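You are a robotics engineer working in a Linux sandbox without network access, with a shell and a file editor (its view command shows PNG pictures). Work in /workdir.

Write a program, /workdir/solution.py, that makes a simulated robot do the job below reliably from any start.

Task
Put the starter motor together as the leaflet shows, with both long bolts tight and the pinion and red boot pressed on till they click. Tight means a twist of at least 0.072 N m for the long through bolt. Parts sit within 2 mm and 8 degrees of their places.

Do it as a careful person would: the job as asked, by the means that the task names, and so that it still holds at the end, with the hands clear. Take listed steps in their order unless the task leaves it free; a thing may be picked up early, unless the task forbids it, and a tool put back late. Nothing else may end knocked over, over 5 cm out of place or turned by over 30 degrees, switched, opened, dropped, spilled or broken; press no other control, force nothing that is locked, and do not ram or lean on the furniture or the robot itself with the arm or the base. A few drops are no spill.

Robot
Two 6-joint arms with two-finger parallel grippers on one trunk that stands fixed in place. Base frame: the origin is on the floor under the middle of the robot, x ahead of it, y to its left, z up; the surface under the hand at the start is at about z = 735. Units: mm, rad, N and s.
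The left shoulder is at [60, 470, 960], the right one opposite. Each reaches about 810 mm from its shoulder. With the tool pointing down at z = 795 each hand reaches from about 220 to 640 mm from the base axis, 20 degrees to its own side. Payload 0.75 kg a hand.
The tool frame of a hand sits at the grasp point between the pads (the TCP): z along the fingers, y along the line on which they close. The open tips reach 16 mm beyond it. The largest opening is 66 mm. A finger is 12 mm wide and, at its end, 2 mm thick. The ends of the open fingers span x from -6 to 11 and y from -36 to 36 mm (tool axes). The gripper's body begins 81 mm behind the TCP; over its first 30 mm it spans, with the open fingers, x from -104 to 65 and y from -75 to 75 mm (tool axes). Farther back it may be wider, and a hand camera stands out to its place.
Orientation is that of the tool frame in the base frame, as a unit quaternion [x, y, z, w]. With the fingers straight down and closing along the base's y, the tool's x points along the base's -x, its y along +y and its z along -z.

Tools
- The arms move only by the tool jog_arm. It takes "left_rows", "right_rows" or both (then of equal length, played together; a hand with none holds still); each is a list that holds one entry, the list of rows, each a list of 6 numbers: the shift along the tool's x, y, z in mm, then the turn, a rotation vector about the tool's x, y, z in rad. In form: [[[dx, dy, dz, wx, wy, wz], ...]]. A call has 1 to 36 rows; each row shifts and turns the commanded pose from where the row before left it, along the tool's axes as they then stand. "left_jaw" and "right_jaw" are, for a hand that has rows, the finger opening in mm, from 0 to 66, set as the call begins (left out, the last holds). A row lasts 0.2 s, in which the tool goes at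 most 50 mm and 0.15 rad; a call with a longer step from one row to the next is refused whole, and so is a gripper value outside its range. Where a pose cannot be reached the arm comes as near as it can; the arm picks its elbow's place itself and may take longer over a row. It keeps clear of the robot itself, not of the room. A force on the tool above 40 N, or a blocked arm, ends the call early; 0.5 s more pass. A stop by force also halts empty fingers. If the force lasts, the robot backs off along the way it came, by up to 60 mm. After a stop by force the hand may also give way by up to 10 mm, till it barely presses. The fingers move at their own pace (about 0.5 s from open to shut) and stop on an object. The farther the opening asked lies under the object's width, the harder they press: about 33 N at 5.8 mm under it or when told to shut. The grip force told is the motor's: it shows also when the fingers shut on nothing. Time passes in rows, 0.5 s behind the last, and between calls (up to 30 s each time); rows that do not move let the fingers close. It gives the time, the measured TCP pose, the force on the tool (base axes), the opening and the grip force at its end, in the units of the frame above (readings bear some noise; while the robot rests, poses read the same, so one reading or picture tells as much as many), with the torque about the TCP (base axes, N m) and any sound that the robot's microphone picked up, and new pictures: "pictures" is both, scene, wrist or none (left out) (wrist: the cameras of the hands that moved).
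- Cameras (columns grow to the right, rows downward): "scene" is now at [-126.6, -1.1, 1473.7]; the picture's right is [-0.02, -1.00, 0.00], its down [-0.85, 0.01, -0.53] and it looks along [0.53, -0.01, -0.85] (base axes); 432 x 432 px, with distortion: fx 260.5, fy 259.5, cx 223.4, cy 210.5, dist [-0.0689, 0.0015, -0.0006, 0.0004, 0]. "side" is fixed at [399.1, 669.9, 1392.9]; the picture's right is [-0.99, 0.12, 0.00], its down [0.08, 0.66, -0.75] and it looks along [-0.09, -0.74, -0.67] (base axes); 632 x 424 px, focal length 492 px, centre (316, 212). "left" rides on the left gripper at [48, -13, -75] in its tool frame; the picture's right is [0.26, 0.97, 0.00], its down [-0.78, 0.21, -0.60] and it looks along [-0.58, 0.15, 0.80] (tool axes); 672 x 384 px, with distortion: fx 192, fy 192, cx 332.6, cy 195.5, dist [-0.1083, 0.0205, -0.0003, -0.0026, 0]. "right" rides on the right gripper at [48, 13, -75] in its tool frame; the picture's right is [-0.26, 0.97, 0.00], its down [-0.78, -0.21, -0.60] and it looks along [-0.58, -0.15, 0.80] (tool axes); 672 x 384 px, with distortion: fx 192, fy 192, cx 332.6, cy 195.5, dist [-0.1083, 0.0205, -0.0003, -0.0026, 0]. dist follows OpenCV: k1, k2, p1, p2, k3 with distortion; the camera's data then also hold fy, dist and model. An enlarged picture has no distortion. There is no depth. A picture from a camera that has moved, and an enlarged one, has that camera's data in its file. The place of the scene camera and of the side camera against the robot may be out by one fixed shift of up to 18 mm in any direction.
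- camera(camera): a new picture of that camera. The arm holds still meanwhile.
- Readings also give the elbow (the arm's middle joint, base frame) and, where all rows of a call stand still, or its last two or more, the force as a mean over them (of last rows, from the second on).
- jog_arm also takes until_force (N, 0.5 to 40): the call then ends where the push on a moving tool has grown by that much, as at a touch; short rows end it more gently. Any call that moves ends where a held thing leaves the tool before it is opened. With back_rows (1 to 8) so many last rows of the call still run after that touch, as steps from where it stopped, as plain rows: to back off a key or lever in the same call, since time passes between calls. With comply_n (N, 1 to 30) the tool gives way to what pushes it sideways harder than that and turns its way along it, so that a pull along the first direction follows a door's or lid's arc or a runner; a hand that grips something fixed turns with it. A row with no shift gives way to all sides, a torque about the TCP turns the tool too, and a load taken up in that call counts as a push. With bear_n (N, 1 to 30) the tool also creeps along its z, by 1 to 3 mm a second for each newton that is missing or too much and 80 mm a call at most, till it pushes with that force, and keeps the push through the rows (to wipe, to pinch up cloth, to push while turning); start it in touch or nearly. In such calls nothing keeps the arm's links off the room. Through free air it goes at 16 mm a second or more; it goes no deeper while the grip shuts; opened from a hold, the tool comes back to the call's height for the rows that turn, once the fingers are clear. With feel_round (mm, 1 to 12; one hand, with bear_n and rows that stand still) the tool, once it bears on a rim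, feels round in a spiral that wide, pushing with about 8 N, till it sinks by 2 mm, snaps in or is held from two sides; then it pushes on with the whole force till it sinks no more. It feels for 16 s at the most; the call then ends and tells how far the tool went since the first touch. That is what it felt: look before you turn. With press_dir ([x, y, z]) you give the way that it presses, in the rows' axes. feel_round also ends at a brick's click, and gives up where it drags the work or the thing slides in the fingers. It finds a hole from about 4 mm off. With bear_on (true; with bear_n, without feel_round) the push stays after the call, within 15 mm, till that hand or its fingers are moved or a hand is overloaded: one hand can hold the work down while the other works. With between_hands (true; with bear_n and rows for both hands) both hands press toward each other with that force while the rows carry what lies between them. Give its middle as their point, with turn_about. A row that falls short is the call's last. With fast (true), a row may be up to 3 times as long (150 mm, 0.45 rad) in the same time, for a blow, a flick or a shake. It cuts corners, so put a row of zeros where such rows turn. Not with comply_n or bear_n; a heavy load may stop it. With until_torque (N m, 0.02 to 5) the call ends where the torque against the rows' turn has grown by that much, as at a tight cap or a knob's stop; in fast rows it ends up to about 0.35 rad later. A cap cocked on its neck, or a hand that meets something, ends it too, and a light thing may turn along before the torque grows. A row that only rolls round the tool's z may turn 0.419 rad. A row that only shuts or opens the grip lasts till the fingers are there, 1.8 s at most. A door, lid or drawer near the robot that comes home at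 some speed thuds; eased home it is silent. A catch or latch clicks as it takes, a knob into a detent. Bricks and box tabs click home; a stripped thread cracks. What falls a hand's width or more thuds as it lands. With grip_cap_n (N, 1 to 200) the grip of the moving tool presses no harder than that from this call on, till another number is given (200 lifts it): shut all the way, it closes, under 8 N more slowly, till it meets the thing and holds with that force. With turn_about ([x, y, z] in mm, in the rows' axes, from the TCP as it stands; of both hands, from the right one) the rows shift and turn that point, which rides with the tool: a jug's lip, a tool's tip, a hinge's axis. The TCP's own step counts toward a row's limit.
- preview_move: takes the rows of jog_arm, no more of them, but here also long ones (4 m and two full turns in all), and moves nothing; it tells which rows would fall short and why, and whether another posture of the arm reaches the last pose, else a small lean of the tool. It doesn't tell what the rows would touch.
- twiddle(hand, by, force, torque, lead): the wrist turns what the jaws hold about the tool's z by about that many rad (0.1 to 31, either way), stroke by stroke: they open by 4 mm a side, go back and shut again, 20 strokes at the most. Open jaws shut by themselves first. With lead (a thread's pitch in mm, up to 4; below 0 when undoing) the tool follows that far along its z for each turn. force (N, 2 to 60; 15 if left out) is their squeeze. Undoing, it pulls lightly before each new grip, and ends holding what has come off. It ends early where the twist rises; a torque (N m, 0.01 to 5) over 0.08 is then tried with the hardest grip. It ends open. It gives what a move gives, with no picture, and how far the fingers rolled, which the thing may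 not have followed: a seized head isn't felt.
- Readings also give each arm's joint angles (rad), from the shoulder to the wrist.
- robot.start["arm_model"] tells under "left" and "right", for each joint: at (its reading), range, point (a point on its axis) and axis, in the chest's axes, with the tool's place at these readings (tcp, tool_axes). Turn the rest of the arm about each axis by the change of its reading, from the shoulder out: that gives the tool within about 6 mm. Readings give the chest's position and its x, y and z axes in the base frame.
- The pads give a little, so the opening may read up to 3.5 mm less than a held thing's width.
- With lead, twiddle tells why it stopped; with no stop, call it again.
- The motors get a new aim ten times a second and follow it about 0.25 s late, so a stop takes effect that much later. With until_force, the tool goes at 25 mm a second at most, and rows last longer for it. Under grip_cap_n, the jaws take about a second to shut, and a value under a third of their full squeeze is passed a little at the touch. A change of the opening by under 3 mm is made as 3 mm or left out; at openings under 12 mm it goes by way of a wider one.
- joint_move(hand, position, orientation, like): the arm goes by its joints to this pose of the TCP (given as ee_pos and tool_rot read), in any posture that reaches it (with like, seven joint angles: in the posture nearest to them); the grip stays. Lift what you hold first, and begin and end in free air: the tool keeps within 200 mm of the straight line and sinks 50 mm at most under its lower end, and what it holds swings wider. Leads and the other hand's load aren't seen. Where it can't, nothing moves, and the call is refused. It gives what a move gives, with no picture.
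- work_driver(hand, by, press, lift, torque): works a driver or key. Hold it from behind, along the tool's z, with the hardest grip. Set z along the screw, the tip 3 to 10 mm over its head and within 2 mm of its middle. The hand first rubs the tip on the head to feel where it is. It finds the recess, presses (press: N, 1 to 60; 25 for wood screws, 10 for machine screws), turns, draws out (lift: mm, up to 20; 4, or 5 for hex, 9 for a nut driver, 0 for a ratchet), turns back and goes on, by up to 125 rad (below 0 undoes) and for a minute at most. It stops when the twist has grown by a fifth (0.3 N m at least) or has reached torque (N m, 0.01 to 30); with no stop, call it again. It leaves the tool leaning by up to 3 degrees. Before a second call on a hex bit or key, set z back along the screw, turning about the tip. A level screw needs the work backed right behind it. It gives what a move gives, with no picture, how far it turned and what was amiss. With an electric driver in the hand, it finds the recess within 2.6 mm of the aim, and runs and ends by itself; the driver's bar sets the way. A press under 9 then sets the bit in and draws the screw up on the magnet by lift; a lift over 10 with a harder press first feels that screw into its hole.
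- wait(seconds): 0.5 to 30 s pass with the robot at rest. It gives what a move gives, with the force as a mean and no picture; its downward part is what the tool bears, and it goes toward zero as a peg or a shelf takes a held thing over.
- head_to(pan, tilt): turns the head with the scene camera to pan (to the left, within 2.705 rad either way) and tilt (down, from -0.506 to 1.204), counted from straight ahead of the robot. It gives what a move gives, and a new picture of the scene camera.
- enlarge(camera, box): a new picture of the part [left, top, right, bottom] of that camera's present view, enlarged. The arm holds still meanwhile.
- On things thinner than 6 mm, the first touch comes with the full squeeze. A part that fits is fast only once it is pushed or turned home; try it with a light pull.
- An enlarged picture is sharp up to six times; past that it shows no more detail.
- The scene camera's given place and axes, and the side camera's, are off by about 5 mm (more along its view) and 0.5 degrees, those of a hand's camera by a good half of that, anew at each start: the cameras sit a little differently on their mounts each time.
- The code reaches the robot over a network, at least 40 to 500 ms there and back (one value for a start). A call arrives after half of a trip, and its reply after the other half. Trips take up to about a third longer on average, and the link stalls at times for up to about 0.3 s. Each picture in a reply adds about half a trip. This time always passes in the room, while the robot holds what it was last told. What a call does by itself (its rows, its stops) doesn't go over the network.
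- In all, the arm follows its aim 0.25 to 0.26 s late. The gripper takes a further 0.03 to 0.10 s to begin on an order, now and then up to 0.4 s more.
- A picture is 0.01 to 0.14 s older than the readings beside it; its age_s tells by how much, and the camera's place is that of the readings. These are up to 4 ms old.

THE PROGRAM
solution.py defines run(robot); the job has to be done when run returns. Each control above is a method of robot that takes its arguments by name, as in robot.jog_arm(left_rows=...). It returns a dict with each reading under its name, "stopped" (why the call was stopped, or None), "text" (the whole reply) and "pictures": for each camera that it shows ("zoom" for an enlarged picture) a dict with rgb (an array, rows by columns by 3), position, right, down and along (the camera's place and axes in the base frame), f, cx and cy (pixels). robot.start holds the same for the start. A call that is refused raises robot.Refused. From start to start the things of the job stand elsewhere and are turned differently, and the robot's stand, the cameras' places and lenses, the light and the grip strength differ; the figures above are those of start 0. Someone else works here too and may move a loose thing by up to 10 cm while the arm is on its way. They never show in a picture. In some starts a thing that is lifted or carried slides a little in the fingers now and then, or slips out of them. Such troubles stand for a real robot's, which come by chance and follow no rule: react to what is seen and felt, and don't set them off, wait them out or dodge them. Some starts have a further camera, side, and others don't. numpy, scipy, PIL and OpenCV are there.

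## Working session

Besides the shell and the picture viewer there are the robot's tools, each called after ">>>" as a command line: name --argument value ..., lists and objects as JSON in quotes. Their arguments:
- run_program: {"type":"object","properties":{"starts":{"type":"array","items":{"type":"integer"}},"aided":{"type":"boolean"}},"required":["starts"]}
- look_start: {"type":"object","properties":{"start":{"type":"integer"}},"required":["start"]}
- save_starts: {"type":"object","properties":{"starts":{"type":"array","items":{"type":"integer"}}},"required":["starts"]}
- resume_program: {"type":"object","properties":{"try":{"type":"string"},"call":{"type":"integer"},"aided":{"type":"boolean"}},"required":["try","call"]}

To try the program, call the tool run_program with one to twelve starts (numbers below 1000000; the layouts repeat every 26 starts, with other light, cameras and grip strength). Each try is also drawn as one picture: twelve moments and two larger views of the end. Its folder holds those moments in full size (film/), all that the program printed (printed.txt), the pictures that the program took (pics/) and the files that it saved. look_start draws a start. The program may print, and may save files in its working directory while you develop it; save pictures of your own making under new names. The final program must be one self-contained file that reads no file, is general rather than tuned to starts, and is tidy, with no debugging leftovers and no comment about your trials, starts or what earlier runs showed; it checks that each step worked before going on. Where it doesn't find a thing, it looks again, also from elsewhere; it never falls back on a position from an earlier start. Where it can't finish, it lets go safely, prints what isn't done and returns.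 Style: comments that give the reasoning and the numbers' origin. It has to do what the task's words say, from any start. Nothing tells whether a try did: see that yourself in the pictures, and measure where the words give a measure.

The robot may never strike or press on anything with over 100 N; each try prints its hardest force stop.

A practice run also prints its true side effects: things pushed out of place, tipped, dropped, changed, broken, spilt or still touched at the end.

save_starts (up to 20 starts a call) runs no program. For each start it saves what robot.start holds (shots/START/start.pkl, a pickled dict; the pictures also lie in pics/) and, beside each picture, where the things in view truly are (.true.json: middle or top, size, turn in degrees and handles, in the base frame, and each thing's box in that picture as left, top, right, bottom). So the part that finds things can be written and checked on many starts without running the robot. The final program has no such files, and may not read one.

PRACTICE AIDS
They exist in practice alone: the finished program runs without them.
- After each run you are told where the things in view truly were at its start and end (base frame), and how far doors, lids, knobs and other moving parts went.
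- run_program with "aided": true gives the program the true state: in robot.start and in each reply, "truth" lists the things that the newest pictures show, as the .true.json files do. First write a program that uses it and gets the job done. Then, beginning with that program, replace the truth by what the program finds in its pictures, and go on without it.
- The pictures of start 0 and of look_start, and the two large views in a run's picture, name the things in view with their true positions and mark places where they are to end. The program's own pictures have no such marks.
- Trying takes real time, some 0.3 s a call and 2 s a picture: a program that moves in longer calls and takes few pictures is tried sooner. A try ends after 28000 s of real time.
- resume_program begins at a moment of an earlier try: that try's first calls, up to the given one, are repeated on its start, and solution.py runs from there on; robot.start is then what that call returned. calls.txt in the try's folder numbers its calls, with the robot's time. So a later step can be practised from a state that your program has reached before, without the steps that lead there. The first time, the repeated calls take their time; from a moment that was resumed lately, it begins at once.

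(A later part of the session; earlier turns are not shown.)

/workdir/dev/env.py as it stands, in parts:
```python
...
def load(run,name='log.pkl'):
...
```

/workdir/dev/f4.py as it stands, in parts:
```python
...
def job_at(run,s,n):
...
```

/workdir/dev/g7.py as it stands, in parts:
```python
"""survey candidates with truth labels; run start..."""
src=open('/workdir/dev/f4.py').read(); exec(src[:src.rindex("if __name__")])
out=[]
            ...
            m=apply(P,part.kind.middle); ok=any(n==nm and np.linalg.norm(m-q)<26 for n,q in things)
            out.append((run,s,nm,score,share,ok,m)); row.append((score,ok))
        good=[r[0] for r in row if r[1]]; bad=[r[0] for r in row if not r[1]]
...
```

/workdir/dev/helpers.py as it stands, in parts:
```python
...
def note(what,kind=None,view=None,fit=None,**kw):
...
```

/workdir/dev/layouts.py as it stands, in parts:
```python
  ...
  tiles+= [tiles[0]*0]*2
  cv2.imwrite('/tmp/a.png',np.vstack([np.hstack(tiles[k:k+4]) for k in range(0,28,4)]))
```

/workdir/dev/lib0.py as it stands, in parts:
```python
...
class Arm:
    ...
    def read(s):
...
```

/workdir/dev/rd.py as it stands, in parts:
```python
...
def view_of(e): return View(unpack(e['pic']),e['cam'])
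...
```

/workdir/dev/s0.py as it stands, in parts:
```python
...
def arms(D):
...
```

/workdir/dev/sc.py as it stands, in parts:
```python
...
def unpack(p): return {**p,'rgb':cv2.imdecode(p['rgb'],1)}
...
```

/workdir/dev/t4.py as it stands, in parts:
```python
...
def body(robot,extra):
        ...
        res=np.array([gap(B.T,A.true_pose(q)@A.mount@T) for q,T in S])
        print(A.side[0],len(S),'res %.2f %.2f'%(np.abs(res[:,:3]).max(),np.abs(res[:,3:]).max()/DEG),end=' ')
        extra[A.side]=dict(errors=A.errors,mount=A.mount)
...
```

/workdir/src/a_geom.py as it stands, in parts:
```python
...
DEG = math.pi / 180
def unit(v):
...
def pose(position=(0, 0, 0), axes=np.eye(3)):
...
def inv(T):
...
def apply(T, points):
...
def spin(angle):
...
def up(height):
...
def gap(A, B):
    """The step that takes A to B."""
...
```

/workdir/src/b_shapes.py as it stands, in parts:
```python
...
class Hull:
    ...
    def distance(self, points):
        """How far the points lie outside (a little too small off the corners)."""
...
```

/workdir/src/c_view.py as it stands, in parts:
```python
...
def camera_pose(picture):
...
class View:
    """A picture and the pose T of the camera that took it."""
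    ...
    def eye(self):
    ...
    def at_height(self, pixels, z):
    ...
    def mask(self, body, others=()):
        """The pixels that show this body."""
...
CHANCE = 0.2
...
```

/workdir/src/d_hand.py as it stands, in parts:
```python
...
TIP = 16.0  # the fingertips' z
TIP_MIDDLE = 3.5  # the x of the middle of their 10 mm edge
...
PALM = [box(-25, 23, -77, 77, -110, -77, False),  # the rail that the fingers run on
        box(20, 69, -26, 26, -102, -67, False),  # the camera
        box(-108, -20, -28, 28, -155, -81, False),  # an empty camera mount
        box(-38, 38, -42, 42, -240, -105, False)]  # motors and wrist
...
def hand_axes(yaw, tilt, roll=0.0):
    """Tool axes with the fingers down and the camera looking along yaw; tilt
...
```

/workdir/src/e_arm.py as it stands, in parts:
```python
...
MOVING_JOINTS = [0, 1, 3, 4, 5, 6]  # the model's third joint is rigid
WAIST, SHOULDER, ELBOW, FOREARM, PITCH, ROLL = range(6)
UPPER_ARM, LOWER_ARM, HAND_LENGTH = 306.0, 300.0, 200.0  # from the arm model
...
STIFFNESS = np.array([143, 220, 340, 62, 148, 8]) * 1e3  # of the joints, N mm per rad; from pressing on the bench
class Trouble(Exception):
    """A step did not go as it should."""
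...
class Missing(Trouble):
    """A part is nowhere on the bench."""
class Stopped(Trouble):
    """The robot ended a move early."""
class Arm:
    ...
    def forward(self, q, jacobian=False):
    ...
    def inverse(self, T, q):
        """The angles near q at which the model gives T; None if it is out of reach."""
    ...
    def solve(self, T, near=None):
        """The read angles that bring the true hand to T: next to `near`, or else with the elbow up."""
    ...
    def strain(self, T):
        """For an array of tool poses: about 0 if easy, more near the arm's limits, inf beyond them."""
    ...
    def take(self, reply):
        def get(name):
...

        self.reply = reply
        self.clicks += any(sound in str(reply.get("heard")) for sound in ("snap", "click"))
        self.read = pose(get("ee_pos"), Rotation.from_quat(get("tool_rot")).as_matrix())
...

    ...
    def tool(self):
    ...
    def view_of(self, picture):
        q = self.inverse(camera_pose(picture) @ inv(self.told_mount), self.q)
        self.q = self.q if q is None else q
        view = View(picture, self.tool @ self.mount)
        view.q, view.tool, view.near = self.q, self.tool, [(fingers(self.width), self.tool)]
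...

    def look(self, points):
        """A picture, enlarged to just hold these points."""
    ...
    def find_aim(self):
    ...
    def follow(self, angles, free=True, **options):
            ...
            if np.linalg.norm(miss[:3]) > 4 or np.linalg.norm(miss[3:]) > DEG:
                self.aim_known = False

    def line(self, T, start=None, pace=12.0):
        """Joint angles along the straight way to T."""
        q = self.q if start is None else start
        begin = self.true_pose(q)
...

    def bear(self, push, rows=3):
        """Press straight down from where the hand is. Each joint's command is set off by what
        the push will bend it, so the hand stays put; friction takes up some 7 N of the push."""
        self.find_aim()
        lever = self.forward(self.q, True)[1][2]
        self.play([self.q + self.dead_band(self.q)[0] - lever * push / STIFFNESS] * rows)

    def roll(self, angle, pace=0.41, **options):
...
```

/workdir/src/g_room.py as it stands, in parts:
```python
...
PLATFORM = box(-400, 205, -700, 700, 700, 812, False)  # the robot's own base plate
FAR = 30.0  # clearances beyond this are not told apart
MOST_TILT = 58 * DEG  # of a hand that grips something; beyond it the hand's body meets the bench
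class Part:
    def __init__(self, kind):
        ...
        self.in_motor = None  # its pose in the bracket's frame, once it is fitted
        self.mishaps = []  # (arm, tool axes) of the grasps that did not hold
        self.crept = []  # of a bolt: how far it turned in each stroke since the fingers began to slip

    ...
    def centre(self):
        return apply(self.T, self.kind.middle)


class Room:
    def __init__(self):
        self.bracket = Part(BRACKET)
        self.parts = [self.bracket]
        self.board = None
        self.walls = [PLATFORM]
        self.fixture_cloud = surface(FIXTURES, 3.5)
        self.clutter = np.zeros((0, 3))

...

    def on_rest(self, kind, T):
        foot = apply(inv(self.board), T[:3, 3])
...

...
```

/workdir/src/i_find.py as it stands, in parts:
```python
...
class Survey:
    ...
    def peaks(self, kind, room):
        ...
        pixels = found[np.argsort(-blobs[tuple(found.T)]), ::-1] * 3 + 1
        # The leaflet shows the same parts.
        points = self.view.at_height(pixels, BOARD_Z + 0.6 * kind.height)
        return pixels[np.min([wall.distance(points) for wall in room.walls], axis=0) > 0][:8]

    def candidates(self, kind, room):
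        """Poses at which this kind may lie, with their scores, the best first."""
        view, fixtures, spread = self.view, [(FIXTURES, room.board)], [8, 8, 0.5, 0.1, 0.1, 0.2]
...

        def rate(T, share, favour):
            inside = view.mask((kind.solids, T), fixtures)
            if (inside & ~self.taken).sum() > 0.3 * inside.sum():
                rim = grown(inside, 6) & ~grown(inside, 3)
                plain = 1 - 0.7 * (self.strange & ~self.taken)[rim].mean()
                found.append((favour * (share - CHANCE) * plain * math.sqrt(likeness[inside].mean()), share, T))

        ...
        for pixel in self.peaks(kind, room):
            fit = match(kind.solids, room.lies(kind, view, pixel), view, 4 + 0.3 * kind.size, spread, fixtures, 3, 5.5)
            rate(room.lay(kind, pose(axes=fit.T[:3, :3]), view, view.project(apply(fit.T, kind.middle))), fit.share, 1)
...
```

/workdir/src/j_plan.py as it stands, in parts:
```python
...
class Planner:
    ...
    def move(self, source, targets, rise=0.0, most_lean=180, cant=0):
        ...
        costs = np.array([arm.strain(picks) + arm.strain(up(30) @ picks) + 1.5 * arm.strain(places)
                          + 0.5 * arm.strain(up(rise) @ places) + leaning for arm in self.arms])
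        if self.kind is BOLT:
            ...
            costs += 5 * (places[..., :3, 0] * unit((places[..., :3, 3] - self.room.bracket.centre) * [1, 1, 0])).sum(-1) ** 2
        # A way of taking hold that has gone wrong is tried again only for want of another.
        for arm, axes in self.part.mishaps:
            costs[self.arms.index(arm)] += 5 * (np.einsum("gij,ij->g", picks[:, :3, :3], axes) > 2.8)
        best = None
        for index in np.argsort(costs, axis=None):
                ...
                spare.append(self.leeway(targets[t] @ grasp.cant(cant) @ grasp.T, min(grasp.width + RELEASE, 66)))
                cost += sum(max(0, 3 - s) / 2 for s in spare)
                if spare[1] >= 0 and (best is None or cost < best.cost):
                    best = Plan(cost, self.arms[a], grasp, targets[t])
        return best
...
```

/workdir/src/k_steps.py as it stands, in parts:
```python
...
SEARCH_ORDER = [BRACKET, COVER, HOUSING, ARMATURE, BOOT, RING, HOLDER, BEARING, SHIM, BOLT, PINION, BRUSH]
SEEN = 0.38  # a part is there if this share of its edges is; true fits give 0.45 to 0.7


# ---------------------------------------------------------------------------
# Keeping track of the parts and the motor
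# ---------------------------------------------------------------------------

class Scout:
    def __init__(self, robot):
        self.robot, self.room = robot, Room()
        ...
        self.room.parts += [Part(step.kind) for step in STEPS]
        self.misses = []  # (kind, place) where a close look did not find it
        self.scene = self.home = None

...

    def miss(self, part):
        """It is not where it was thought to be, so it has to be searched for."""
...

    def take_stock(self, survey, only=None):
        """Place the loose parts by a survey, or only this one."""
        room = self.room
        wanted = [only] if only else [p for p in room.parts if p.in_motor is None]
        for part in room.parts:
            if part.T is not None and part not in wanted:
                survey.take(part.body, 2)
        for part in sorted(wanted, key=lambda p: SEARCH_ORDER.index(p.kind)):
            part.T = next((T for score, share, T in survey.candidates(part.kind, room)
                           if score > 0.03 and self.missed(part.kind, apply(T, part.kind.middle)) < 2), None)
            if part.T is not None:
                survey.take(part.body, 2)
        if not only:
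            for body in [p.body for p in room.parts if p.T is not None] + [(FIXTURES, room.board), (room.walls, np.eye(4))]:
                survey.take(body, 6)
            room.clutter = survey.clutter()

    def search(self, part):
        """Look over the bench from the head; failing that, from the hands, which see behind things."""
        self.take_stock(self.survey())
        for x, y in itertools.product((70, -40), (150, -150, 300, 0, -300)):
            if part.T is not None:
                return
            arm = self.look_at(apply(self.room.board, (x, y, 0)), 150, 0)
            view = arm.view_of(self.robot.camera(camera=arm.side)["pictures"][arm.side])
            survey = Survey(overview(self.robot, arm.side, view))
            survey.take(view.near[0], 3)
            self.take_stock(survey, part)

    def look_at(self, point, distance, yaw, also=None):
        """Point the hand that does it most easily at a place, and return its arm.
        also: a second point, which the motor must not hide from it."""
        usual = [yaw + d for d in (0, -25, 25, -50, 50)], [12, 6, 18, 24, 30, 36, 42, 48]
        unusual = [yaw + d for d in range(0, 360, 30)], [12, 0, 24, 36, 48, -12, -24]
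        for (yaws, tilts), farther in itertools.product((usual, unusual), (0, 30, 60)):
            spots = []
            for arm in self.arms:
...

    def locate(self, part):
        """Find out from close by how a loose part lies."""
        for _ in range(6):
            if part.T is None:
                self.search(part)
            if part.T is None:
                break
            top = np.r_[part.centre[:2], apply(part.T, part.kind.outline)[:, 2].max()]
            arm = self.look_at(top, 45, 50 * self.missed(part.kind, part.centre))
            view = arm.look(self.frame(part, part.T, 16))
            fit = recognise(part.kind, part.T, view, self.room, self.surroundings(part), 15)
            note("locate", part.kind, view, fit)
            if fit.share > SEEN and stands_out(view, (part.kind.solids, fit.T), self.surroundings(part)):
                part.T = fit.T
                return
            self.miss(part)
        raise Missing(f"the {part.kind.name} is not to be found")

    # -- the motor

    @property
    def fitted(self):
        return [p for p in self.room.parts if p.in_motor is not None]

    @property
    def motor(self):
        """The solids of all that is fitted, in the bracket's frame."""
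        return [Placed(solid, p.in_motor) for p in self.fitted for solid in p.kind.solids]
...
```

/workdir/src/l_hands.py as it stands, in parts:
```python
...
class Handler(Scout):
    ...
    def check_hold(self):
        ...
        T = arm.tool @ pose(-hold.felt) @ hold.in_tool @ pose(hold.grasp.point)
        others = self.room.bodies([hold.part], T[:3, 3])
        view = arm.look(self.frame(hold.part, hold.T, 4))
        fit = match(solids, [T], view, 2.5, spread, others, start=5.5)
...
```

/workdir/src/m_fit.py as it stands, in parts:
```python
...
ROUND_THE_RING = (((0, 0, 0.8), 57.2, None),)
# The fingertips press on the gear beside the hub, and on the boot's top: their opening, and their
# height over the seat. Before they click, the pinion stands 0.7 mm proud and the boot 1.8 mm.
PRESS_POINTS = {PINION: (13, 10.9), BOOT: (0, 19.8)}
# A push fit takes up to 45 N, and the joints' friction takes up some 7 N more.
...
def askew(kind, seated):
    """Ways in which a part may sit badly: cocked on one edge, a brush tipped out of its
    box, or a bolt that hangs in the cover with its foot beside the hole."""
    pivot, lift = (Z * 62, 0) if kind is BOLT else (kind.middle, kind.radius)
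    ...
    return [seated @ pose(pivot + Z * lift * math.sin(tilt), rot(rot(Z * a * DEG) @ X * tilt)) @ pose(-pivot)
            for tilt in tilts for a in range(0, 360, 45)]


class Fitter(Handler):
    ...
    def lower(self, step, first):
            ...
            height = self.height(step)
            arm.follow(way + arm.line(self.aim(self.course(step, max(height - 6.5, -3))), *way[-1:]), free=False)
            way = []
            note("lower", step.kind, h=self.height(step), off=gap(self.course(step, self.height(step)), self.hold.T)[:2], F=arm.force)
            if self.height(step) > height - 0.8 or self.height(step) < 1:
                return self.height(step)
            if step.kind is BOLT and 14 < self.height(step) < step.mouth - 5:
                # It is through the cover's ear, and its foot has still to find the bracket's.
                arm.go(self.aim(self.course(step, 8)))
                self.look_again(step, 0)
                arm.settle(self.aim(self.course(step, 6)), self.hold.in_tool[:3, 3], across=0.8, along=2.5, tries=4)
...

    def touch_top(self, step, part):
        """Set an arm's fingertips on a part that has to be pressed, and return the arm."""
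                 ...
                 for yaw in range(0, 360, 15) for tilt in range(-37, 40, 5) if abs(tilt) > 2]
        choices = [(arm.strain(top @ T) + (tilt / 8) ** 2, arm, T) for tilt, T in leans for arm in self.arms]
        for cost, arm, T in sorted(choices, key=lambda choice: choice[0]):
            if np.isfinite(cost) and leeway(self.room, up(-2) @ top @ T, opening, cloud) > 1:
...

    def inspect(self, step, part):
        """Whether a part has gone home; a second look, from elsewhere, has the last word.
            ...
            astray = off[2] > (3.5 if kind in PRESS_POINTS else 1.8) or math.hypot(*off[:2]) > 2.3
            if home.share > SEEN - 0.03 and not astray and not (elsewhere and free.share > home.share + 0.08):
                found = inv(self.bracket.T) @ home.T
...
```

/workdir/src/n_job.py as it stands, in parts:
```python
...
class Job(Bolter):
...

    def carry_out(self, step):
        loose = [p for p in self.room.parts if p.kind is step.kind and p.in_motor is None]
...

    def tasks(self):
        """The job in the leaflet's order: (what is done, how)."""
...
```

```bash
cd /workdir && python3 - <<'EOF'
import re
def sub(f,a,b,n=1):
    s=open('src/'+f).read(); assert s.count(a)>=1,(f,a); assert n!=1 or s.count(a)==1,(f,a,s.count(a)); open('src/'+f,'w').write(s.replace(a,b))
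# 1 view_of
sub('e_arm.py','''        self.reply = reply
''','''        self.reply, self.seen_from_camera = reply, None
''')
sub('e_arm.py','''        q = self.inverse(camera_pose(picture) @ inv(self.told_mount), self.q)
        self.q = self.q if q is None else q
''','''        """A picture comes without readings, and the arm creeps on while it waits. The camera's
        given place is out by a fixed shift, but from one picture to the next it shows that creep."""
        if self.seen_from_camera is None:
            self.seen_from_camera = inv(camera_pose(picture)) @ self.forward(self.q)
        q = self.inverse(camera_pose(picture) @ self.seen_from_camera, self.q)
        self.q = self.q if q is None else q
''')
# 5 follow
sub('e_arm.py','''                self.aim_known = False

    def line''','''                self.aim_known = False
            if np.linalg.norm(miss[:3]) > 8 and np.linalg.norm(self.force) > 12:
                raise Stopped(f"the {self.side} hand has met something")

    def line''')
sub('e_arm.py','''        """Press straight down from where the hand is. Each joint's command is set off by what
        the push will bend it, so the hand stays put; friction takes up some 7 N of the push."""
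        self.find_aim()
        lever = self.forward(self.q, True)[1][2]
        self.play([self.q + self.dead_band(self.q)[0] - lever * push / STIFFNESS] * rows)
''','''        """Press straight down from where the hand is; friction takes up some 7 N of the push."""
        self.find_aim()
        self.play([self.pressing(self.q, push)] * rows)
''')
sub('e_arm.py','''    def bear(self, push, rows=3):''','''    def pressing(self, q, push):
        """The command that pushes down and leaves the hand at q: each joint's is set off by what the push bends it."""
        return q + self.dead_band(q)[0] - self.forward(q, True)[1][2] * push / STIFFNESS

    def bear(self, push, rows=3):''')
sub('e_arm.py','''WAIST, SHOULDER, ELBOW, FOREARM, PITCH, ROLL = range(6)''','''WAIST, SHOULDER, ROLL = 0, 1, 5''')
# 2 bolt depth
sub('l_hands.py','''        others = self.room.bodies([hold.part], T[:3, 3])
''','''        if kind is BOLT:
            # So thin a thing shows nothing of its depth; and if its head slid far that way, it would be gone.
            sight = np.r_[unit(T[:3, 3] - (arm.tool @ arm.mount)[:3, 3]), 0, 0, 0]
            spread = np.linalg.inv(np.linalg.inv(spread) + np.outer(sight, sight) / 0.15 ** 2)
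        others = self.room.bodies([hold.part], T[:3, 3])
''')
sub('m_fit.py','''            arm.follow(way + arm.line(self.aim(self.course(step, max(height - 6.5, -3))), *way[-1:]), free=False)
''','''            # A bolt that is well through the cover's ear has nothing to meet till its foot gets to the bracket's.
            stride = 13 if step.kind is BOLT and 22 < height < step.mouth - 12 else 6.5
            arm.follow(way + arm.line(self.aim(self.course(step, max(height - stride, -3))), *way[-1:]), free=False)
''')
sub('m_fit.py','''            if self.height(step) > height - 0.8 or self.height(step) < 1:
                return self.height(step)
            if step.kind is BOLT and 14 < self.height(step) < step.mouth - 5:
                # It is through the cover's ear, and its foot has still to find the bracket's.
                arm.go(self.aim(self.course(step, 8)))
''','''            if self.height(step) > height - (stride / 2 if stride > 10 else 0.8) or self.height(step) < 1:
                return self.height(step)
            if step.kind is BOLT and self.height(step) < 15 <= height:
''')
EOF
grep -n "ELBOW\|FOREARM\|PITCH" src/*; cat > dev/h2.py <<'EOF'
"""how often would the 'met something' rule fire; bolt lowering traces"""
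import pickle,sys,glob,numpy as np
np.set_printoptions(precision=1,suppress=True,linewidth=200)
for f in sorted(glob.glob('/workdir/runs/%s_start*/log.pkl'%sys.argv[1])):
    d=pickle.load(open(f,'rb'))
    print(f.split('/')[3],' '.join('%.1f'%e['h'] if e['what']=='lower' else '|' for e in d['log'] if e['tag']=='note' and e['kind']=='through bolt' and e['what'] in('lower','shut')))
EOF
python3 dev/h2.py 063; cat dev/f4.py
```

```text
063_start130 | 62.6 57.5 1.5 0.2 | 61.3 56.0 0.3
063_start131 | 62.0 56.9 2.9 0.6 | 61.8 55.3 -0.4
063_start132 | 62.0 56.4 -1.1 | 62.9 55.6 0.3
063_start134 | 65.8 65.2 62.9 57.6 0.9 | 60.6 54.3 1.2 0.0
063_start135 | 63.4 56.7 2.3 -1.1 | 62.4 57.6 2.3 -1.2
063_start136 | 62.9 57.2 1.0 | 62.8 56.4 1.7 1.5
063_start140 
063_start141 | 62.0 55.7 -0.7 | 61.3 53.7 0.6
063_start142 | 61.1 54.4 0.6 | 61.5 56.4 2.5 0.1
063_start144 | 62.4 56.3 0.0 | 62.8 56.7 -0.1
063_start145 | 64.0 58.8 61.6 54.2 10.9 | 63.1 57.1 3.0 -1.4 | |
063_start146 | 60.8 55.2 0.3 | 65.1 64.8 60.8 55.6 2.3 -1.1
exec(open('/workdir/dev/rd.py').read().split("if __name__")[0])
import time
class Fake:
    Refused=RuntimeError
    def __init__(s,start): s.start=start
def job_at(run,s,n):
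    d=pickle.load(open('/workdir/runs/%03d_start%d/log.pkl'%(run,s),'rb'))
    n=max(e['n'] for e in d['log'] if 'state' in e and e['n']<=n)
    return resume_job(Fake(d['start']),'%03d_start%d'%(run,s),n)[1]
def show(p): return p and '%s lean %d cost %.1f tilt %.0f'%(p.arm.side,p.grasp.lean,p.cost,math.degrees(math.acos(-(p.target@p.grasp.T)[2,2])))
if __name__=='__main__':
    j=job_at(59,9,147); part=[p for p in j.room.parts if p.kind is BRUSH][0]
    part.T=nudge(j.course(STEPS[2],0),np.r_[.3,-2.8,4.8,-46.4*DEG,0,0]); print(part.T[:3,3],j.bracket.T[:3,3])
    P=Planner(j.room,j.arms,part); w=j.wish(BRUSH); print('brush',show(P.move(part.T,*w)),show(P.detour(part.centre,*w)))
    j=job_at(59,10,441); part=[p for p in j.room.parts if p.kind is BOLT and p.in_motor is None][0]
    w=j.wish(BOLT); p=Planner(j.room,j.arms,part).move(part.T,*w); print('bolt in block',show(p),(p.target@p.grasp.T)[:3,0])
    part.T=nudge(j.course(STEPS[10],0),np.r_[-1.9,-3.8,.8,-4.5*DEG,3.2*DEG,0])
    P=Planner(j.room,j.arms,part); print('bolt askew',show(P.move(part.T,*w)))
    for yaw in (0,90,180,270):
        part.T=pose((420,-170,749.5))@spin(yaw*DEG)@pose(axes=rot(Y*91.5*DEG))@pose(-BOLT.middle); t=time.time()
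        P=Planner(j.room,j.arms,part); print('lying',yaw,show(P.move(part.T,*w)),show(P.detour(part.centre,*w)),'%.0fs'%(time.time()-t))
    import collections; M=collections.defaultdict(list)
    for f in glob.glob('/workdir/runs/05[69]*/log.pkl')+glob.glob('/workdir/runs/047*/log.pkl'):
        for e in pickle.load(open(f,'rb'))['log']:
            if e.get('what')=='inspect' and e['share']>.35 and e['off'][2]<1.8: M[e['kind']].append(np.hypot(*e['off'][:2]))
    for k,v in M.items(): print(k,np.sort(v)[-4:])
```

```bash
cd /workdir && cat > dev/h3.py <<'EOF'
src=open('/workdir/dev/f4.py').read(); exec(src[:src.rindex("if __name__")])
run,s=63,135
d=pickle.load(open('/workdir/runs/%03d_start%d/log.pkl'%(run,s),'rb')); j=job_at(run,s,100)
T=[e for e in d['log'] if e['tag']=='tile']; first=[e for k,e in enumerate(T) if e['n']==T[0]['n']+k]
truth=[e for e in d['log'] if e['tag']=='truth' and e['n']<=first[-1]['n']]
things={(t[0],tuple(t[1]),t[3]) for e in truth for t in e['things']}; print([t for t in things if t[0]=='housing'])
sv=Survey(join([View(unpack(e['pic']),j.scene.T) for e in first])); room=j.room
c=sv.candidates(HOUSING,room)
img=sv.view.rgb.copy()
for score,share,P in c[:4]:
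    inside=sv.view.mask((HOUSING.solids,P),[(FIXTURES,room.board)]); rim=grown(inside,6)&~grown(inside,3)
    print('%.2f %.2f'%(score,share),apply(P,HOUSING.middle),P[2,2],'plain',1-.7*sv.strange[rim].mean(),'like',sv.likeness(HOUSING.paints)[inside].mean(),np.median(sv.tints[inside],0))
    img[rim]=(img[rim]*.5+[0,127,0]).astype(np.uint8)
cv2.imwrite('/tmp/a.png',cv2.resize(img,None,fx=.7,fy=.7,interpolation=cv2.INTER_AREA)[...,::-1])
EOF
rm -f /tmp/a.png; head -12 dev/rd.py; python3 dev/h3.py
```

```text
"""rd.py RUN START [kinds|all] [pics]: print the notes of a try"""
exec(open('/workdir/dev/sc.py').read())
NAMES={k.name:k for k in KINDS.values()}
def view_of(e): return View(unpack(e['pic']),e['cam'])
def fmt(v):
    if isinstance(v,np.ndarray):
        if v.ndim>1: return '<%s>'%(v.shape,)
        if len(v)==6: return '[%s|%s]'%(' '.join('%.1f'%x for x in v[:3]),' '.join('%.1f'%x for x in v[3:]/DEG))
        return '[%s]'%' '.join('%.1f'%x for x in v)
    return '%.2f'%v if isinstance(v,float) else str(v)
SKIP={'state','tag','what','kind','n','t','pic','cam','tool','w','hand','world','board','held','T','solids','length'}
def line(e): return '%d %.0fs %s %s '%(e['n'],e['t'],e['what'],(e['kind'] or '').split()[-1][:5] if e['kind'] else '')+' '.join('%s'%fmt(v) if k in('change','off','miss','share','h') else '%s=%s'%(k,fmt(v)) for k,v in e.items() if k not in SKIP)
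[('housing', (334.0, 203.0, 763.0), 0)]
0.05 0.31 [ 647.82 -137.89  762.61] 0.016737886249297288 plain 0.9451293759512938 like 0.24659985 [-0.13 -0.23 -0.5 ]
0.04 0.29 [320.61 210.31 767.07] 0.9864737508461958 plain 0.8142672692059393 like 0.31013516 [-0.25 -0.36 -1.07]
0.01 0.24 [ 235.42 -332.63  774.63] -0.10800756286927707 plain 0.9579113924050633 like 0.058190662 [-0.   -0.   -0.18]
0.01 0.24 [474.9  491.71 763.75] -0.058836222487375356 plain 0.6706597222222223 like 0.060981024 [-0.27 -0.36 -0.46]
```

View /tmp/a.png

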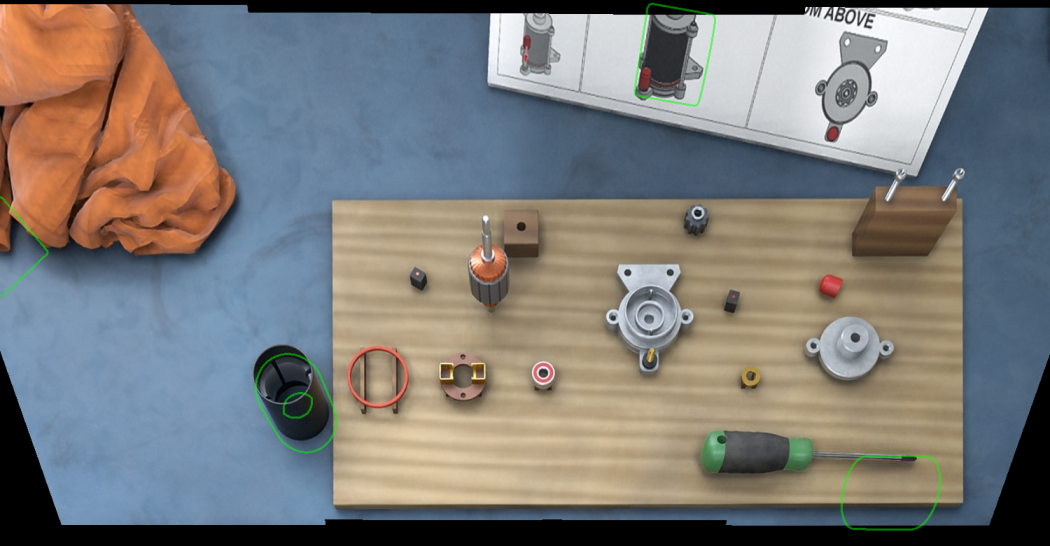

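```bash
cd /workdir && python3 - <<'EOF'
def sub(f,a,b,n=1):
    s=open('src/'+f).read(); assert s.count(a)>=1,(f,a); assert n!=1 or s.count(a)==1,(f,a,s.count(a)); open('src/'+f,'w').write(s.replace(a,b))
sub('i_find.py','view, 4 + 0.3 * kind.size, spread, fixtures, 3, 5.5)','view, 3 + 0.6 * kind.size, spread, fixtures, 3, 5.5)')
sub('i_find.py','''        # The leaflet shows the same parts.
        points = self.view.at_height(pixels, BOARD_Z + 0.6 * kind.height)
        return pixels[np.min([wall.distance(points) for wall in room.walls], axis=0) > 0][:8]
''','''        return [pixel for pixel in pixels if room.admits(self.view.at_height(pixel, BOARD_Z + 0.6 * kind.height))][:8]
''')
sub('i_find.py','''            if (inside & ~self.taken).sum() > 0.3 * inside.sum():
''','''            if (inside & ~self.taken).sum() > 0.3 * inside.sum() and room.admits(apply(T, kind.outline)):
''')
sub('i_find.py','''        def rate(T, share, favour):''','''        def rate(T, share, favour):''')
sub('i_find.py','''math.sqrt(likeness[inside].mean()), share, T))''','''math.sqrt(likeness[inside].mean()), T))''')
sub('i_find.py','''        """Poses at which this kind may lie, with their scores, the best first."""''','''        """(score, pose) wherever this kind may lie, the best first."""''')
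sub('g_room.py','''    def on_rest(self, kind, T):''','''    def admits(self, points):
        """Whether a part can lie at these points: not in the leaflet, which shows the same parts, and not far off the board."""
        off_board = BOARD.distance(apply(inv(self.board), points) * [1, 1, 0]).min()
        return off_board < STRAY and min(wall.distance(points).min() for wall in self.walls) > -5

    def on_rest(self, kind, T):''')
sub('g_room.py','''FAR = 30.0 ''','''STRAY = 170.0  # how far off the board a part is looked for: it may lie beside it, and be moved by 100 mm more
FAR = 30.0 ''')
s=open('src/k_steps.py').read()
a=s.index('    def miss(self, part):'); b=s.index('    def look_at(')
s=s[:a]+'''    def take_stock(self, survey, only=None):
        """Place the loose parts by a survey, or only this one. Returns the candidates for each."""
        room, found = self.room, {}
        wanted = [only] if only else [p for p in room.parts if p.in_motor is None]
        for part in room.parts:
            if part.T is not None and part not in wanted:
                survey.take(part.body, 2)
        for part in sorted(wanted, key=lambda p: SEARCH_ORDER.index(p.kind)):
            found[part] = [(score, T) for score, T in survey.candidates(part.kind, room) if score > FAINT]
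            part.T = found[part][0][1] if found[part] else None
            if part.T is not None:
                survey.take(part.body, 2)
        if not only:
            for body in [p.body for p in room.parts if p.T is not None] + [(FIXTURES, room.board), (room.walls, np.eye(4))]:
                survey.take(body, 6)
            room.clutter = survey.clutter()
        return found

    def leads(self, part):
        """Poses at which to look for a part: where it was, where the head sees it, where
        the hands do, which see behind things, and last where any of them saw it faintly."""
        if part.T is not None:
            yield part.T
        found = self.take_stock(self.survey())[part]
        yield from [T for rank, (score, T) in enumerate(found[:3]) if score > DISTINCT or rank == 0]
        for x, y in itertools.product((70, -40), (150, -150, 300, 0, -300)):
            arm = self.look_at(apply(self.room.board, (x, y, 0)), 150, 0)
            view = arm.view_of(self.robot.camera(camera=arm.side)["pictures"][arm.side])
            survey = Survey(overview(self.robot, arm.side, view))
            survey.take(view.near[0], 3)
            seen = self.take_stock(survey, part)[part]
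            yield from [T for score, T in seen[:2] if score > DISTINCT]
            found += seen
        yield from [T for _, T in sorted(found, key=lambda f: -f[0])[:8]]

'''+s[b:]
a=s.index('    def locate(self, part):'); b=s.index('    # -- the motor')
s=s[:a]+'''    def locate(self, part):
        """Find out from close by how a loose part lies."""
        kind, tried, doubtful = part.kind, [], []
        for lead in self.leads(part):
            part.T = lead
            if sum(np.linalg.norm(part.centre - place) < 12 for place in tried) >= 2:
                continue
            tried.append(part.centre)
            for yaw in (0, 50):
                arm = self.look_at(np.r_[part.centre[:2], apply(lead, kind.outline)[:, 2].max()], 45, yaw)
                view, others = arm.look(self.frame(part, lead, 16)), self.surroundings(part)
                fit = recognise(kind, lead, view, self.room, others, 15)
                note("locate", part.kind, view, fit)
                if fit.share < CHANCE + 0.05:
                    break
                if fit.share > SEEN and self.room.admits(apply(fit.T, kind.outline)) and stands_out(view, (kind.solids, fit.T), others):
                    if fit.share > surely_seen(kind):
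                        part.T = fit.T
                        return
                    doubtful.append(fit)
            part.T = None
        if not doubtful:
            part.T = None
            raise Missing(f"the {kind.name} is not to be found")
        part.T = max(doubtful, key=lambda fit: fit.share).T

'''+s[b:]
s=s.replace('''        self.misses = []  # (kind, place) where a close look did not find it
''','')
s=s.replace('''true fits give 0.45 to 0.7
''','''true fits give 0.45 to 0.7
# A survey scores a part in plain sight at 0.14 or more, and other things mostly under 0.1.
DISTINCT, FAINT = 0.12, 0.03


def surely_seen(kind):
    """Small, plain shapes show more of their edges, and are more easily mimicked by other things."""
    return 0.47 if kind in (BEARING, BRUSH, SHIM, BOLT, BOOT) else SEEN
''')
open('src/k_steps.py','w').write(s)
sub('l_hands.py','''            self.miss(part)
''','')
EOF
grep -n "miss(\|missed(\|\.search(" src/*; sed -i 's/for score,share,P in c/for score,P in c/; s/c\[0\]\[2\]/c[0][1]/; s/score,share,ok/score,ok/' dev/g7.py; cat dev/sc.py | head -20; python3 - <<'EOF'
import pickle,glob,collections,numpy as np
M=collections.defaultdict(list)
for f in glob.glob('/workdir/runs/06[0-3]*/log.pkl')+glob.glob('/workdir/runs/059*/log.pkl'):
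    for e in pickle.load(open(f,'rb'))['log']:
        if e.get('what') in('locate','inspect','pregrasp'): M[e['what'],e['kind']].append(e['share'])
for k,v in sorted(M.items()):
    v=np.sort(v); print(k,len(v),' '.join('%.0f'%(100*x) for x in v[v>.3][:14]))
EOF
```

```text
exec(open('/workdir/dev/env.py').read()); sys.path.append('/workdir/dev')
def unpack(p): return {**p,'rgb':cv2.imdecode(p['rgb'],1)}
def tiles(d): return [View(unpack(l['pic'])) for l in d['log'] if l['tag']=='tile']
def full(d): return [View(unpack(l['pic'])) for l in d['log'] if l['tag']=='scene'][0]
def ortho(views,z,x0=200,x1=720,y0=-480,y1=480,s=1.5):
    xs=np.arange(x1,x0,-1/s); ys=np.arange(y1,y0,-1/s)
    P=np.stack([*np.meshgrid(xs,ys,indexing='ij'),np.full((len(xs),len(ys)),z)],-1)
    out=np.zeros(P.shape,np.uint8)
    for v in views:
        px=v.project(P).astype(np.float32); m=v.shows(P,1)
        out[m]=cv2.remap(v.rgb,px[...,0],px[...,1],cv2.INTER_LINEAR)[m]
    return out
exec(open('/workdir/dev/helpers.py').read())
def mosaic(views,s=1.5):
    eye=views[0].eye; x1,y1=720,500
    f=s*(eye[2]-745)
    rgb=ortho(views,745,x0=200,x1=x1,y0=-y1,y1=y1,s=s)
    return View(dict(rgb=rgb,f=f,cx=(y1-eye[1])*s,cy=(x1-eye[0])*s),pose(eye,np.c_[-Y,-X,-Z]))
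def true_parts(truth):
    out=truth_parts(truth)
('inspect', 'armature') 26 43 45 45 46 48 49 49 50 50 50 50 50 52 52
('inspect', 'bearing') 25 63 63 63 63 64 64 64 65 65 65 65 66 66 66
('inspect', 'boot') 27 35 62 63 64 65 65 67 67 67 67 67 68 68 68
('inspect', 'brush') 57 33 34 37 54 56 57 57 59 59 59 59 60 60 61
('inspect', 'brush holder') 25 55 56 57 58 58 58 58 58 58 58 59 59 59 59
('inspect', 'housing') 23 55 55 56 57 57 58 58 58 59 59 60 60 60 61
('inspect', 'nose cover') 22 46 47 49 49 49 49 50 51 52 52 52 52 52 52
('inspect', 'pinion') 30 35 48 49 54 54 55 55 55 56 56 56 56 56 56
('inspect', 'seal ring') 46 31 31 33 33 34 35 35 36 36 36 37 37 39 39
('inspect', 'shim') 26 62 63 64 65 66 66 67 67 68 69 70 70 70 70
('inspect', 'through bolt') 54 39 40 41 41 41 50 52 54 54 55 57 57 58 59
('locate', 'armature') 25 43 48 48 49 50 51 52 52 53 54 55 55 55 55
('locate', 'bearing') 25 65 65 65 65 65 66 66 66 67 67 67 67 67 67
('locate', 'boot') 49 50 55 55 56 56 56 57 57 57 58 58 58 58 58
('locate', 'brush') 103 31 32 33 33 33 33 33 35 35 35 35 35 37 37
('locate', 'brush holder') 26 59 59 60 60 61 61 61 61 61 61 61 62 62 62
('locate', 'end bracket') 22 57 58 60 60 60 60 61 61 61 61 61 61 62 62
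('locate', 'housing') 28 32 35 40 54 55 56 56 57 57 57 57 58 58 58
('locate', 'nose cover') 23 50 51 51 53 55 55 55 55 55 55 55 55 56 56
('locate', 'pinion') 23 47 53 54 55 55 56 56 57 57 57 58 58 58 59
('locate', 'seal ring') 25 61 63 63 63 63 64 64 64 64 65 65 66 66 66
('locate', 'shim') 36 46 55 55 56 56 59 59 59 60 60 61 61 62 62
('locate', 'through bolt') 84 32 32 33 33 33 35 35 37 39 39 41 42 43 45
('pregrasp', 'armature') 25 46 47 47 47 47 48 50 50 50 51 52 52 52 52
('pregrasp', 'bearing') 25 59 60 60 60 61 61 62 63 63 63 63 63 63 63
('pregrasp', 'boot') 40 56 58 58 59 59 59 59 61 62 62 62 63 63 64
('pregrasp', 'brush') 58 58 61 61 63 63 64 64 64 64 65 65 65 65 65
('pregrasp', 'brush holder') 26 57 57 58 58 58 59 59 59 59 59 60 60 60 60
('pregrasp', 'end bracket') 11 58 59 59 60 61 61 61 62 62 64 66
('pregrasp', 'housing') 23 48 48 49 50 54 54 55 55 57 57 57 58 59 60
('pregrasp', 'nose cover') 22 49 50 50 50 50 51 51 51 51 51 52 52 52 52
('pregrasp', 'pinion') 22 48 52 52 52 52 54 54 55 55 55 56 56 57 57
('pregrasp', 'seal ring') 25 51 61 61 63 63 63 63 63 64 64 64 64 64 64
('pregrasp', 'shim') 26 60 61 62 63 63 64 64 64 65 65 66 66 66 67
('pregrasp', 'through bolt') 55 30 31 42 42 58 58 59 60 60 61 62 62 62 62
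```

```bash
cd /workdir && python3 - <<'EOF'
import pickle,glob,collections,numpy as np
np.set_printoptions(precision=1,suppress=True)
for f in sorted(glob.glob('/workdir/runs/06[0-3]*/log.pkl')+glob.glob('/workdir/runs/059*/log.pkl')):
    for e in pickle.load(open(f,'rb'))['log']:
        if e.get('what')=='inspect' and e['kind'] in('through bolt','pinion','brush','boot') and .3<e['share']<.5: print(f.split('/')[3],e['n'],e['kind'],'%.2f %.2f'%(e['share'],e['free_share']),e['off'][:3],e['free'][:3],np.degrees(e['free'][3:]))
        if e.get('what') in('pregrasp',) and e['kind']=='through bolt' and .3<e['share']<.5: print(f.split('/')[3],e['n'],e['what'],'%.2f'%e['share'],e['T'][:3,3],e['T'][2,2].round(2))
EOF
```

```text
059_start10 486 through bolt 0.41 0.34 [-1.8 -0.7  3.6] [ 3.5  2.1 -2.1] [-0.9 -1.1  0. ]
059_start10 579 through bolt 0.41 0.46 [-1.7 -0.7  3.9] [ -2.5  -1.1 -10.1] [2.  3.3 0.1]
059_start10 588 through bolt 0.41 0.52 [-1.8 -0.5  3.3] [ 1.1 -2.1 52.9] [-179.5    7.5    5.2]
059_start10 597 through bolt 0.39 0.34 [-1.7 -0.4  3.4] [ 2.9  2.2 -2.4] [-0.9 -0.6  0. ]
059_start10 615 through bolt 0.40 0.51 [-1.8 -0.6  3.9] [ -2.8  -3.3 -14.8] [0.1 3.4 0.4]
059_start9 175 brush 0.34 0.47 [ 0.4 -0.7 -2.6] [1.  2.7 1.4] [-13.7  -4.1   1.8]
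059_start9 262 brush 0.33 0.35 [-0.   0.  -2.1] [0.6 2.  6.4] [-2.8 -3.5  8.7]
059_start9 315 brush 0.37 0.39 [0.1 0.8 2.3] [0.1 2.5 3.9] [1.5 1.9 5.3]
060_start29 626 pregrasp 0.30 [520.9  47.9 733.9] 0.0
060_start33 455 pregrasp 0.31 [ 445.2 -224.6  741.2] 1.0
061_start34 1634 pinion 0.35 0.36 [-0.1  0.4 -0. ] [-0.1  0.5  0.1] [ 0.6  0.5 -6.5]
063_start130 1103 pinion 0.48 0.48 [-0.8 -0.4  0.5] [-0.8 -0.4  0.5] [ 0.9 -0.4 -0.7]
063_start131 1079 pinion 0.49 0.49 [-0.7  0.2  1.2] [-0.7  0.2  1.3] [ 0.1 -0.5 -0.4]
063_start135 1285 boot 0.35 0.38 [ 0.5 -0.  -1.6] [3.3 4.4 8.1] [-0.7  1.8  0. ]
063_start145 482 pregrasp 0.42 [ 591.8 -100.4  755.7] -0.0
063_start145 501 pregrasp 0.42 [590.4 -96.9 756.3] -0.01
```

```bash
cd /workdir && python3 - <<'EOF'
def sub(f,a,b,n=1):
    s=open('src/'+f).read(); assert s.count(a)>=1,(f,a); assert n!=1 or s.count(a)==1,(f,a,s.count(a)); open('src/'+f,'w').write(s.replace(a,b))
sub('m_fit.py','if home.share > SEEN - 0.03 and not astray','if home.share > surely_seen(kind) - 0.03 and not astray')
sub('m_fit.py','''    """Ways in which a part may sit badly: cocked on one edge, a brush tipped out of its
    box, or a bolt that hangs in the cover with its foot beside the hole."""''','''    """Ways in which a part may sit badly: cocked on one edge, a brush tipped out of its box,
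    the cover turned, or a bolt that hangs in the cover with its foot beside the hole."""''')
sub('m_fit.py','''            for tilt in tilts for a in range(0, 360, 45)]
''','''            for tilt in tilts for a in range(0, 360, 45)] + [seated @ spin(a * DEG) for a in range(10, 180, 10) if kind is COVER]
''')
s=open('src/m_fit.py').read()
a=s.index('    def touch_top('); b=s.index('    def inspect(')
s=s[:a]+'''    def reach_top(self, step, part):
        """Bring a hand over a part that has to be pressed. Returns its arm, and its tool pose from the part's top."""
        opening, level, bearing = PRESS_POINTS[step.kind]
        cloud, top = self.room.cloud([part]), pose(self.course(step, level)[:3, 3])
        # The hand leans a little, so that it is known which end of the tips' edges bears.
        leans = [(tilt, pose(axes=hand_axes(yaw * DEG, tilt * DEG)) @ pose((-TIP_MIDDLE - bearing * np.sign(tilt), 0, -TIP)))
                 for yaw in range(0, 360, 15) for tilt in range(-37, 40, 5) if abs(tilt) > 2]
        choices = [(arm.strain(top @ T) + (tilt / 8) ** 2, arm, T) for tilt, T in leans for arm in self.arms]
        for cost, arm, T in sorted(choices, key=lambda choice: choice[0]):
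            # The robot keeps its command clear of itself, and a hard push's command lies some 45 mm lower.
            if np.isfinite(cost) and leeway(self.room, up(-2) @ top @ T, opening, cloud) > 1.5 \\
                    and off_platform(arm.forward(arm.pressing(arm.solve(top @ T), PUSHES[-3]))) > 5:
                break
        else:
            raise Trouble(f"there is no way to get at the {step.kind.name}")
        note("plan", step.kind, cost=cost, arm=arm.side, lean=math.acos(-T[2, 2]) / DEG)
        self.use(arm)
        self.room.travel(arm, up(14) @ top @ T, margin=12, jaw=opening)
        return arm, T

    def touch_top(self, step, arm, T):
        """Set the fingertips on the part. As they come to bear they slide a little; if it is too much, that is allowed for."""
        level, slid = PRESS_POINTS[step.kind][1], np.zeros(3)
        for height in (6, 2.5):
            top = self.course(step, level)[:3, 3]
            self.sight_motor(arm, top, self.guide(step))
            top = self.course(step, level)[:3, 3]
            arm.go(pose(top + Z * height) @ T)
        for _ in range(3):
            arm.settle(pose(top + 2.5 * Z - slid) @ T, Z * TIP, across=0.6, along=1, tries=8)
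            for _ in range(4):
                height = arm.tool[2, 3]
                arm.go(up(height - 3 - T[2, 3] - top[2]) @ pose(top - slid) @ T, free=False)
                note("touch", step.kind, off=gap(pose(top) @ T, arm.tool), F=arm.force)
                if arm.tool[2, 3] > height - 1.5:
                    break
            off = apply(arm.tool, Z * TIP) - apply(pose(top) @ T, Z * TIP)
            if math.hypot(*off[:2]) < 1.8:
                break
            slid += 0.7 * off * [1, 1, 0]
        if not -3.5 < off[2] < 4.5:
            raise Trouble(f"the top of the {step.kind.name} is not felt where it should be")

    @property
    def clicks(self):
        return sum(arm.clicks for arm in self.arms)

    def press(self, step, part, clicks):
        """Press harder and harder until more than so many clicks have been heard."""
        arm, T = self.reach_top(step, part)
        self.touch_top(step, arm, T)
        start = arm.tool
        for push in PUSHES:
            with contextlib.suppress(Stopped):
                arm.bear(push, 6)
            note("press", step.kind, push=push, F=arm.force, z=arm.tool[2, 3])
            # Fingers that stay on the part move by under 4 mm.
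            if self.clicks > clicks or np.linalg.norm(gap(start, arm.tool)[:3]) > 4.5:
                break
        arm.bear(0)
        self.room.lift_clear(arm)
        if self.clicks == clicks:
            part.mishaps.append((arm, T[:3, :3]))
            raise Trouble(f"the {step.kind.name} does not click")

'''+s[b:]
s=s.replace('''        choices = [(arm.strain(top @ T) + (tilt / 8) ** 2, arm, T) for tilt, T in leans for arm in self.arms]
''','''        choices = [(arm.strain(top @ T) + (tilt / 8) ** 2 + part.distrust(arm, T), arm, T) for tilt, T in leans for arm in self.arms]
''')
s=s.replace('''        for height in (6, 2.5):
            top = self.course(step, level)[:3, 3]
            self.sight_motor(arm, top, self.guide(step))
''','''        for height in (6, 2.5):
            self.sight_motor(arm, self.course(step, level)[:3, 3], self.guide(step))
''')
s=s.replace('''# The fingertips press on the gear beside the hub, and on the boot's top: their opening, and their
# height over the seat. Before they click, the pinion stands 0.7 mm proud and the boot 1.8 mm.
PRESS_POINTS = {PINION: (13, 10.9), BOOT: (0, 19.8)}''','''# The fingertips press on the gear beside the hub, and astride the boot's dome, which that centres: their
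# opening, their height over the seat, and how far from their middle the part's axis lies.
# Before they click, the pinion stands 0.7 mm proud and the boot 1.8 mm.
PRESS_POINTS = {PINION: (13, 10.9, 4), BOOT: (5, 19.8, 1.5)}''')
open('src/m_fit.py','w').write(s)
sub('g_room.py','''        return apply(self.T, self.kind.middle)
''','''        return apply(self.T, self.kind.middle)

    def distrust(self, arm, T):
        """A cost for tool poses that are turned within 25 degrees of one that has gone wrong with this arm."""
        return sum(5 * ((T[..., :3, :3] * axes).sum((-1, -2)) > 2.8) for used, axes in self.mishaps if used is arm)


def off_platform(T):
    """How far the body of a hand at T is from the robot's base plate."""
    return PLATFORM.distance(apply(T, np.vstack([hull.corners for hull in PALM]))).min()
''')
sub('g_room.py','of the grasps that did not hold','of the grasps and pushes that went wrong')
sub('j_plan.py','''        # A way of taking hold that has gone wrong is tried again only for want of another.
        for arm, axes in self.part.mishaps:
            costs[self.arms.index(arm)] += 5 * (np.einsum("gij,ij->g", picks[:, :3, :3], axes) > 2.8)
''','')
sub('j_plan.py','''+ 0.5 * arm.strain(up(rise) @ places) + leaning for arm in self.arms])''','''+ 0.5 * arm.strain(up(rise) @ places) + leaning + self.part.distrust(arm, picks)
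                          for arm in self.arms])''')
sub('j_plan.py','''                cost += sum(max(0, 3 - s) / 2 for s in spare)
''','''                cost += sum(max(0, 3 - s) / 2 for s in spare)
                cost += sum(max(0, 25 - off_platform(T)) / 5 for T in (picks[g], places[t, g]))
''')
s=open('src/n_job.py').read()
a=s.index('    def carry_out('); b=s.index('    def tasks(')
s=s[:a]+'''    def fit_bolt(self, step, bolt):
        """Until the first bolt is through it, any knock can turn the cover."""
        cover = self.guide(step)
        if not self.hold and bolt.mishaps and not any(p.kind is BOLT for p in self.fitted):
            cover.in_motor = None
            self.persist(self.fit_part, COVER_STEP, cover)
        self.fit_part(step, bolt)

    def click_on(self, step, part, clicks):
        """Put a part on and press it home; a push that fails may have knocked it askew or off."""
        part.in_motor = None
        self.fit_part(step, part)
        if self.clicks == clicks:
            self.press(step, part, clicks)
            if not self.inspect(step, part):
                raise Trouble(f"the {step.kind.name} is not in its place")

    def carry_out(self, step):
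        loose = [p for p in self.room.parts if p.kind is step.kind and p.in_motor is None]
        part = min(loose, key=lambda p: np.inf if p.T is None else -p.centre[1])
        if step.kind in PRESS_POINTS:
            self.persist(self.click_on, step, part, self.clicks)
        else:
            self.persist(self.fit_bolt if step.kind is BOLT else self.fit_part, step, part)

'''+s[b:]
open('src/n_job.py','w').write(s)
EOF
```

```text
(no output)
```

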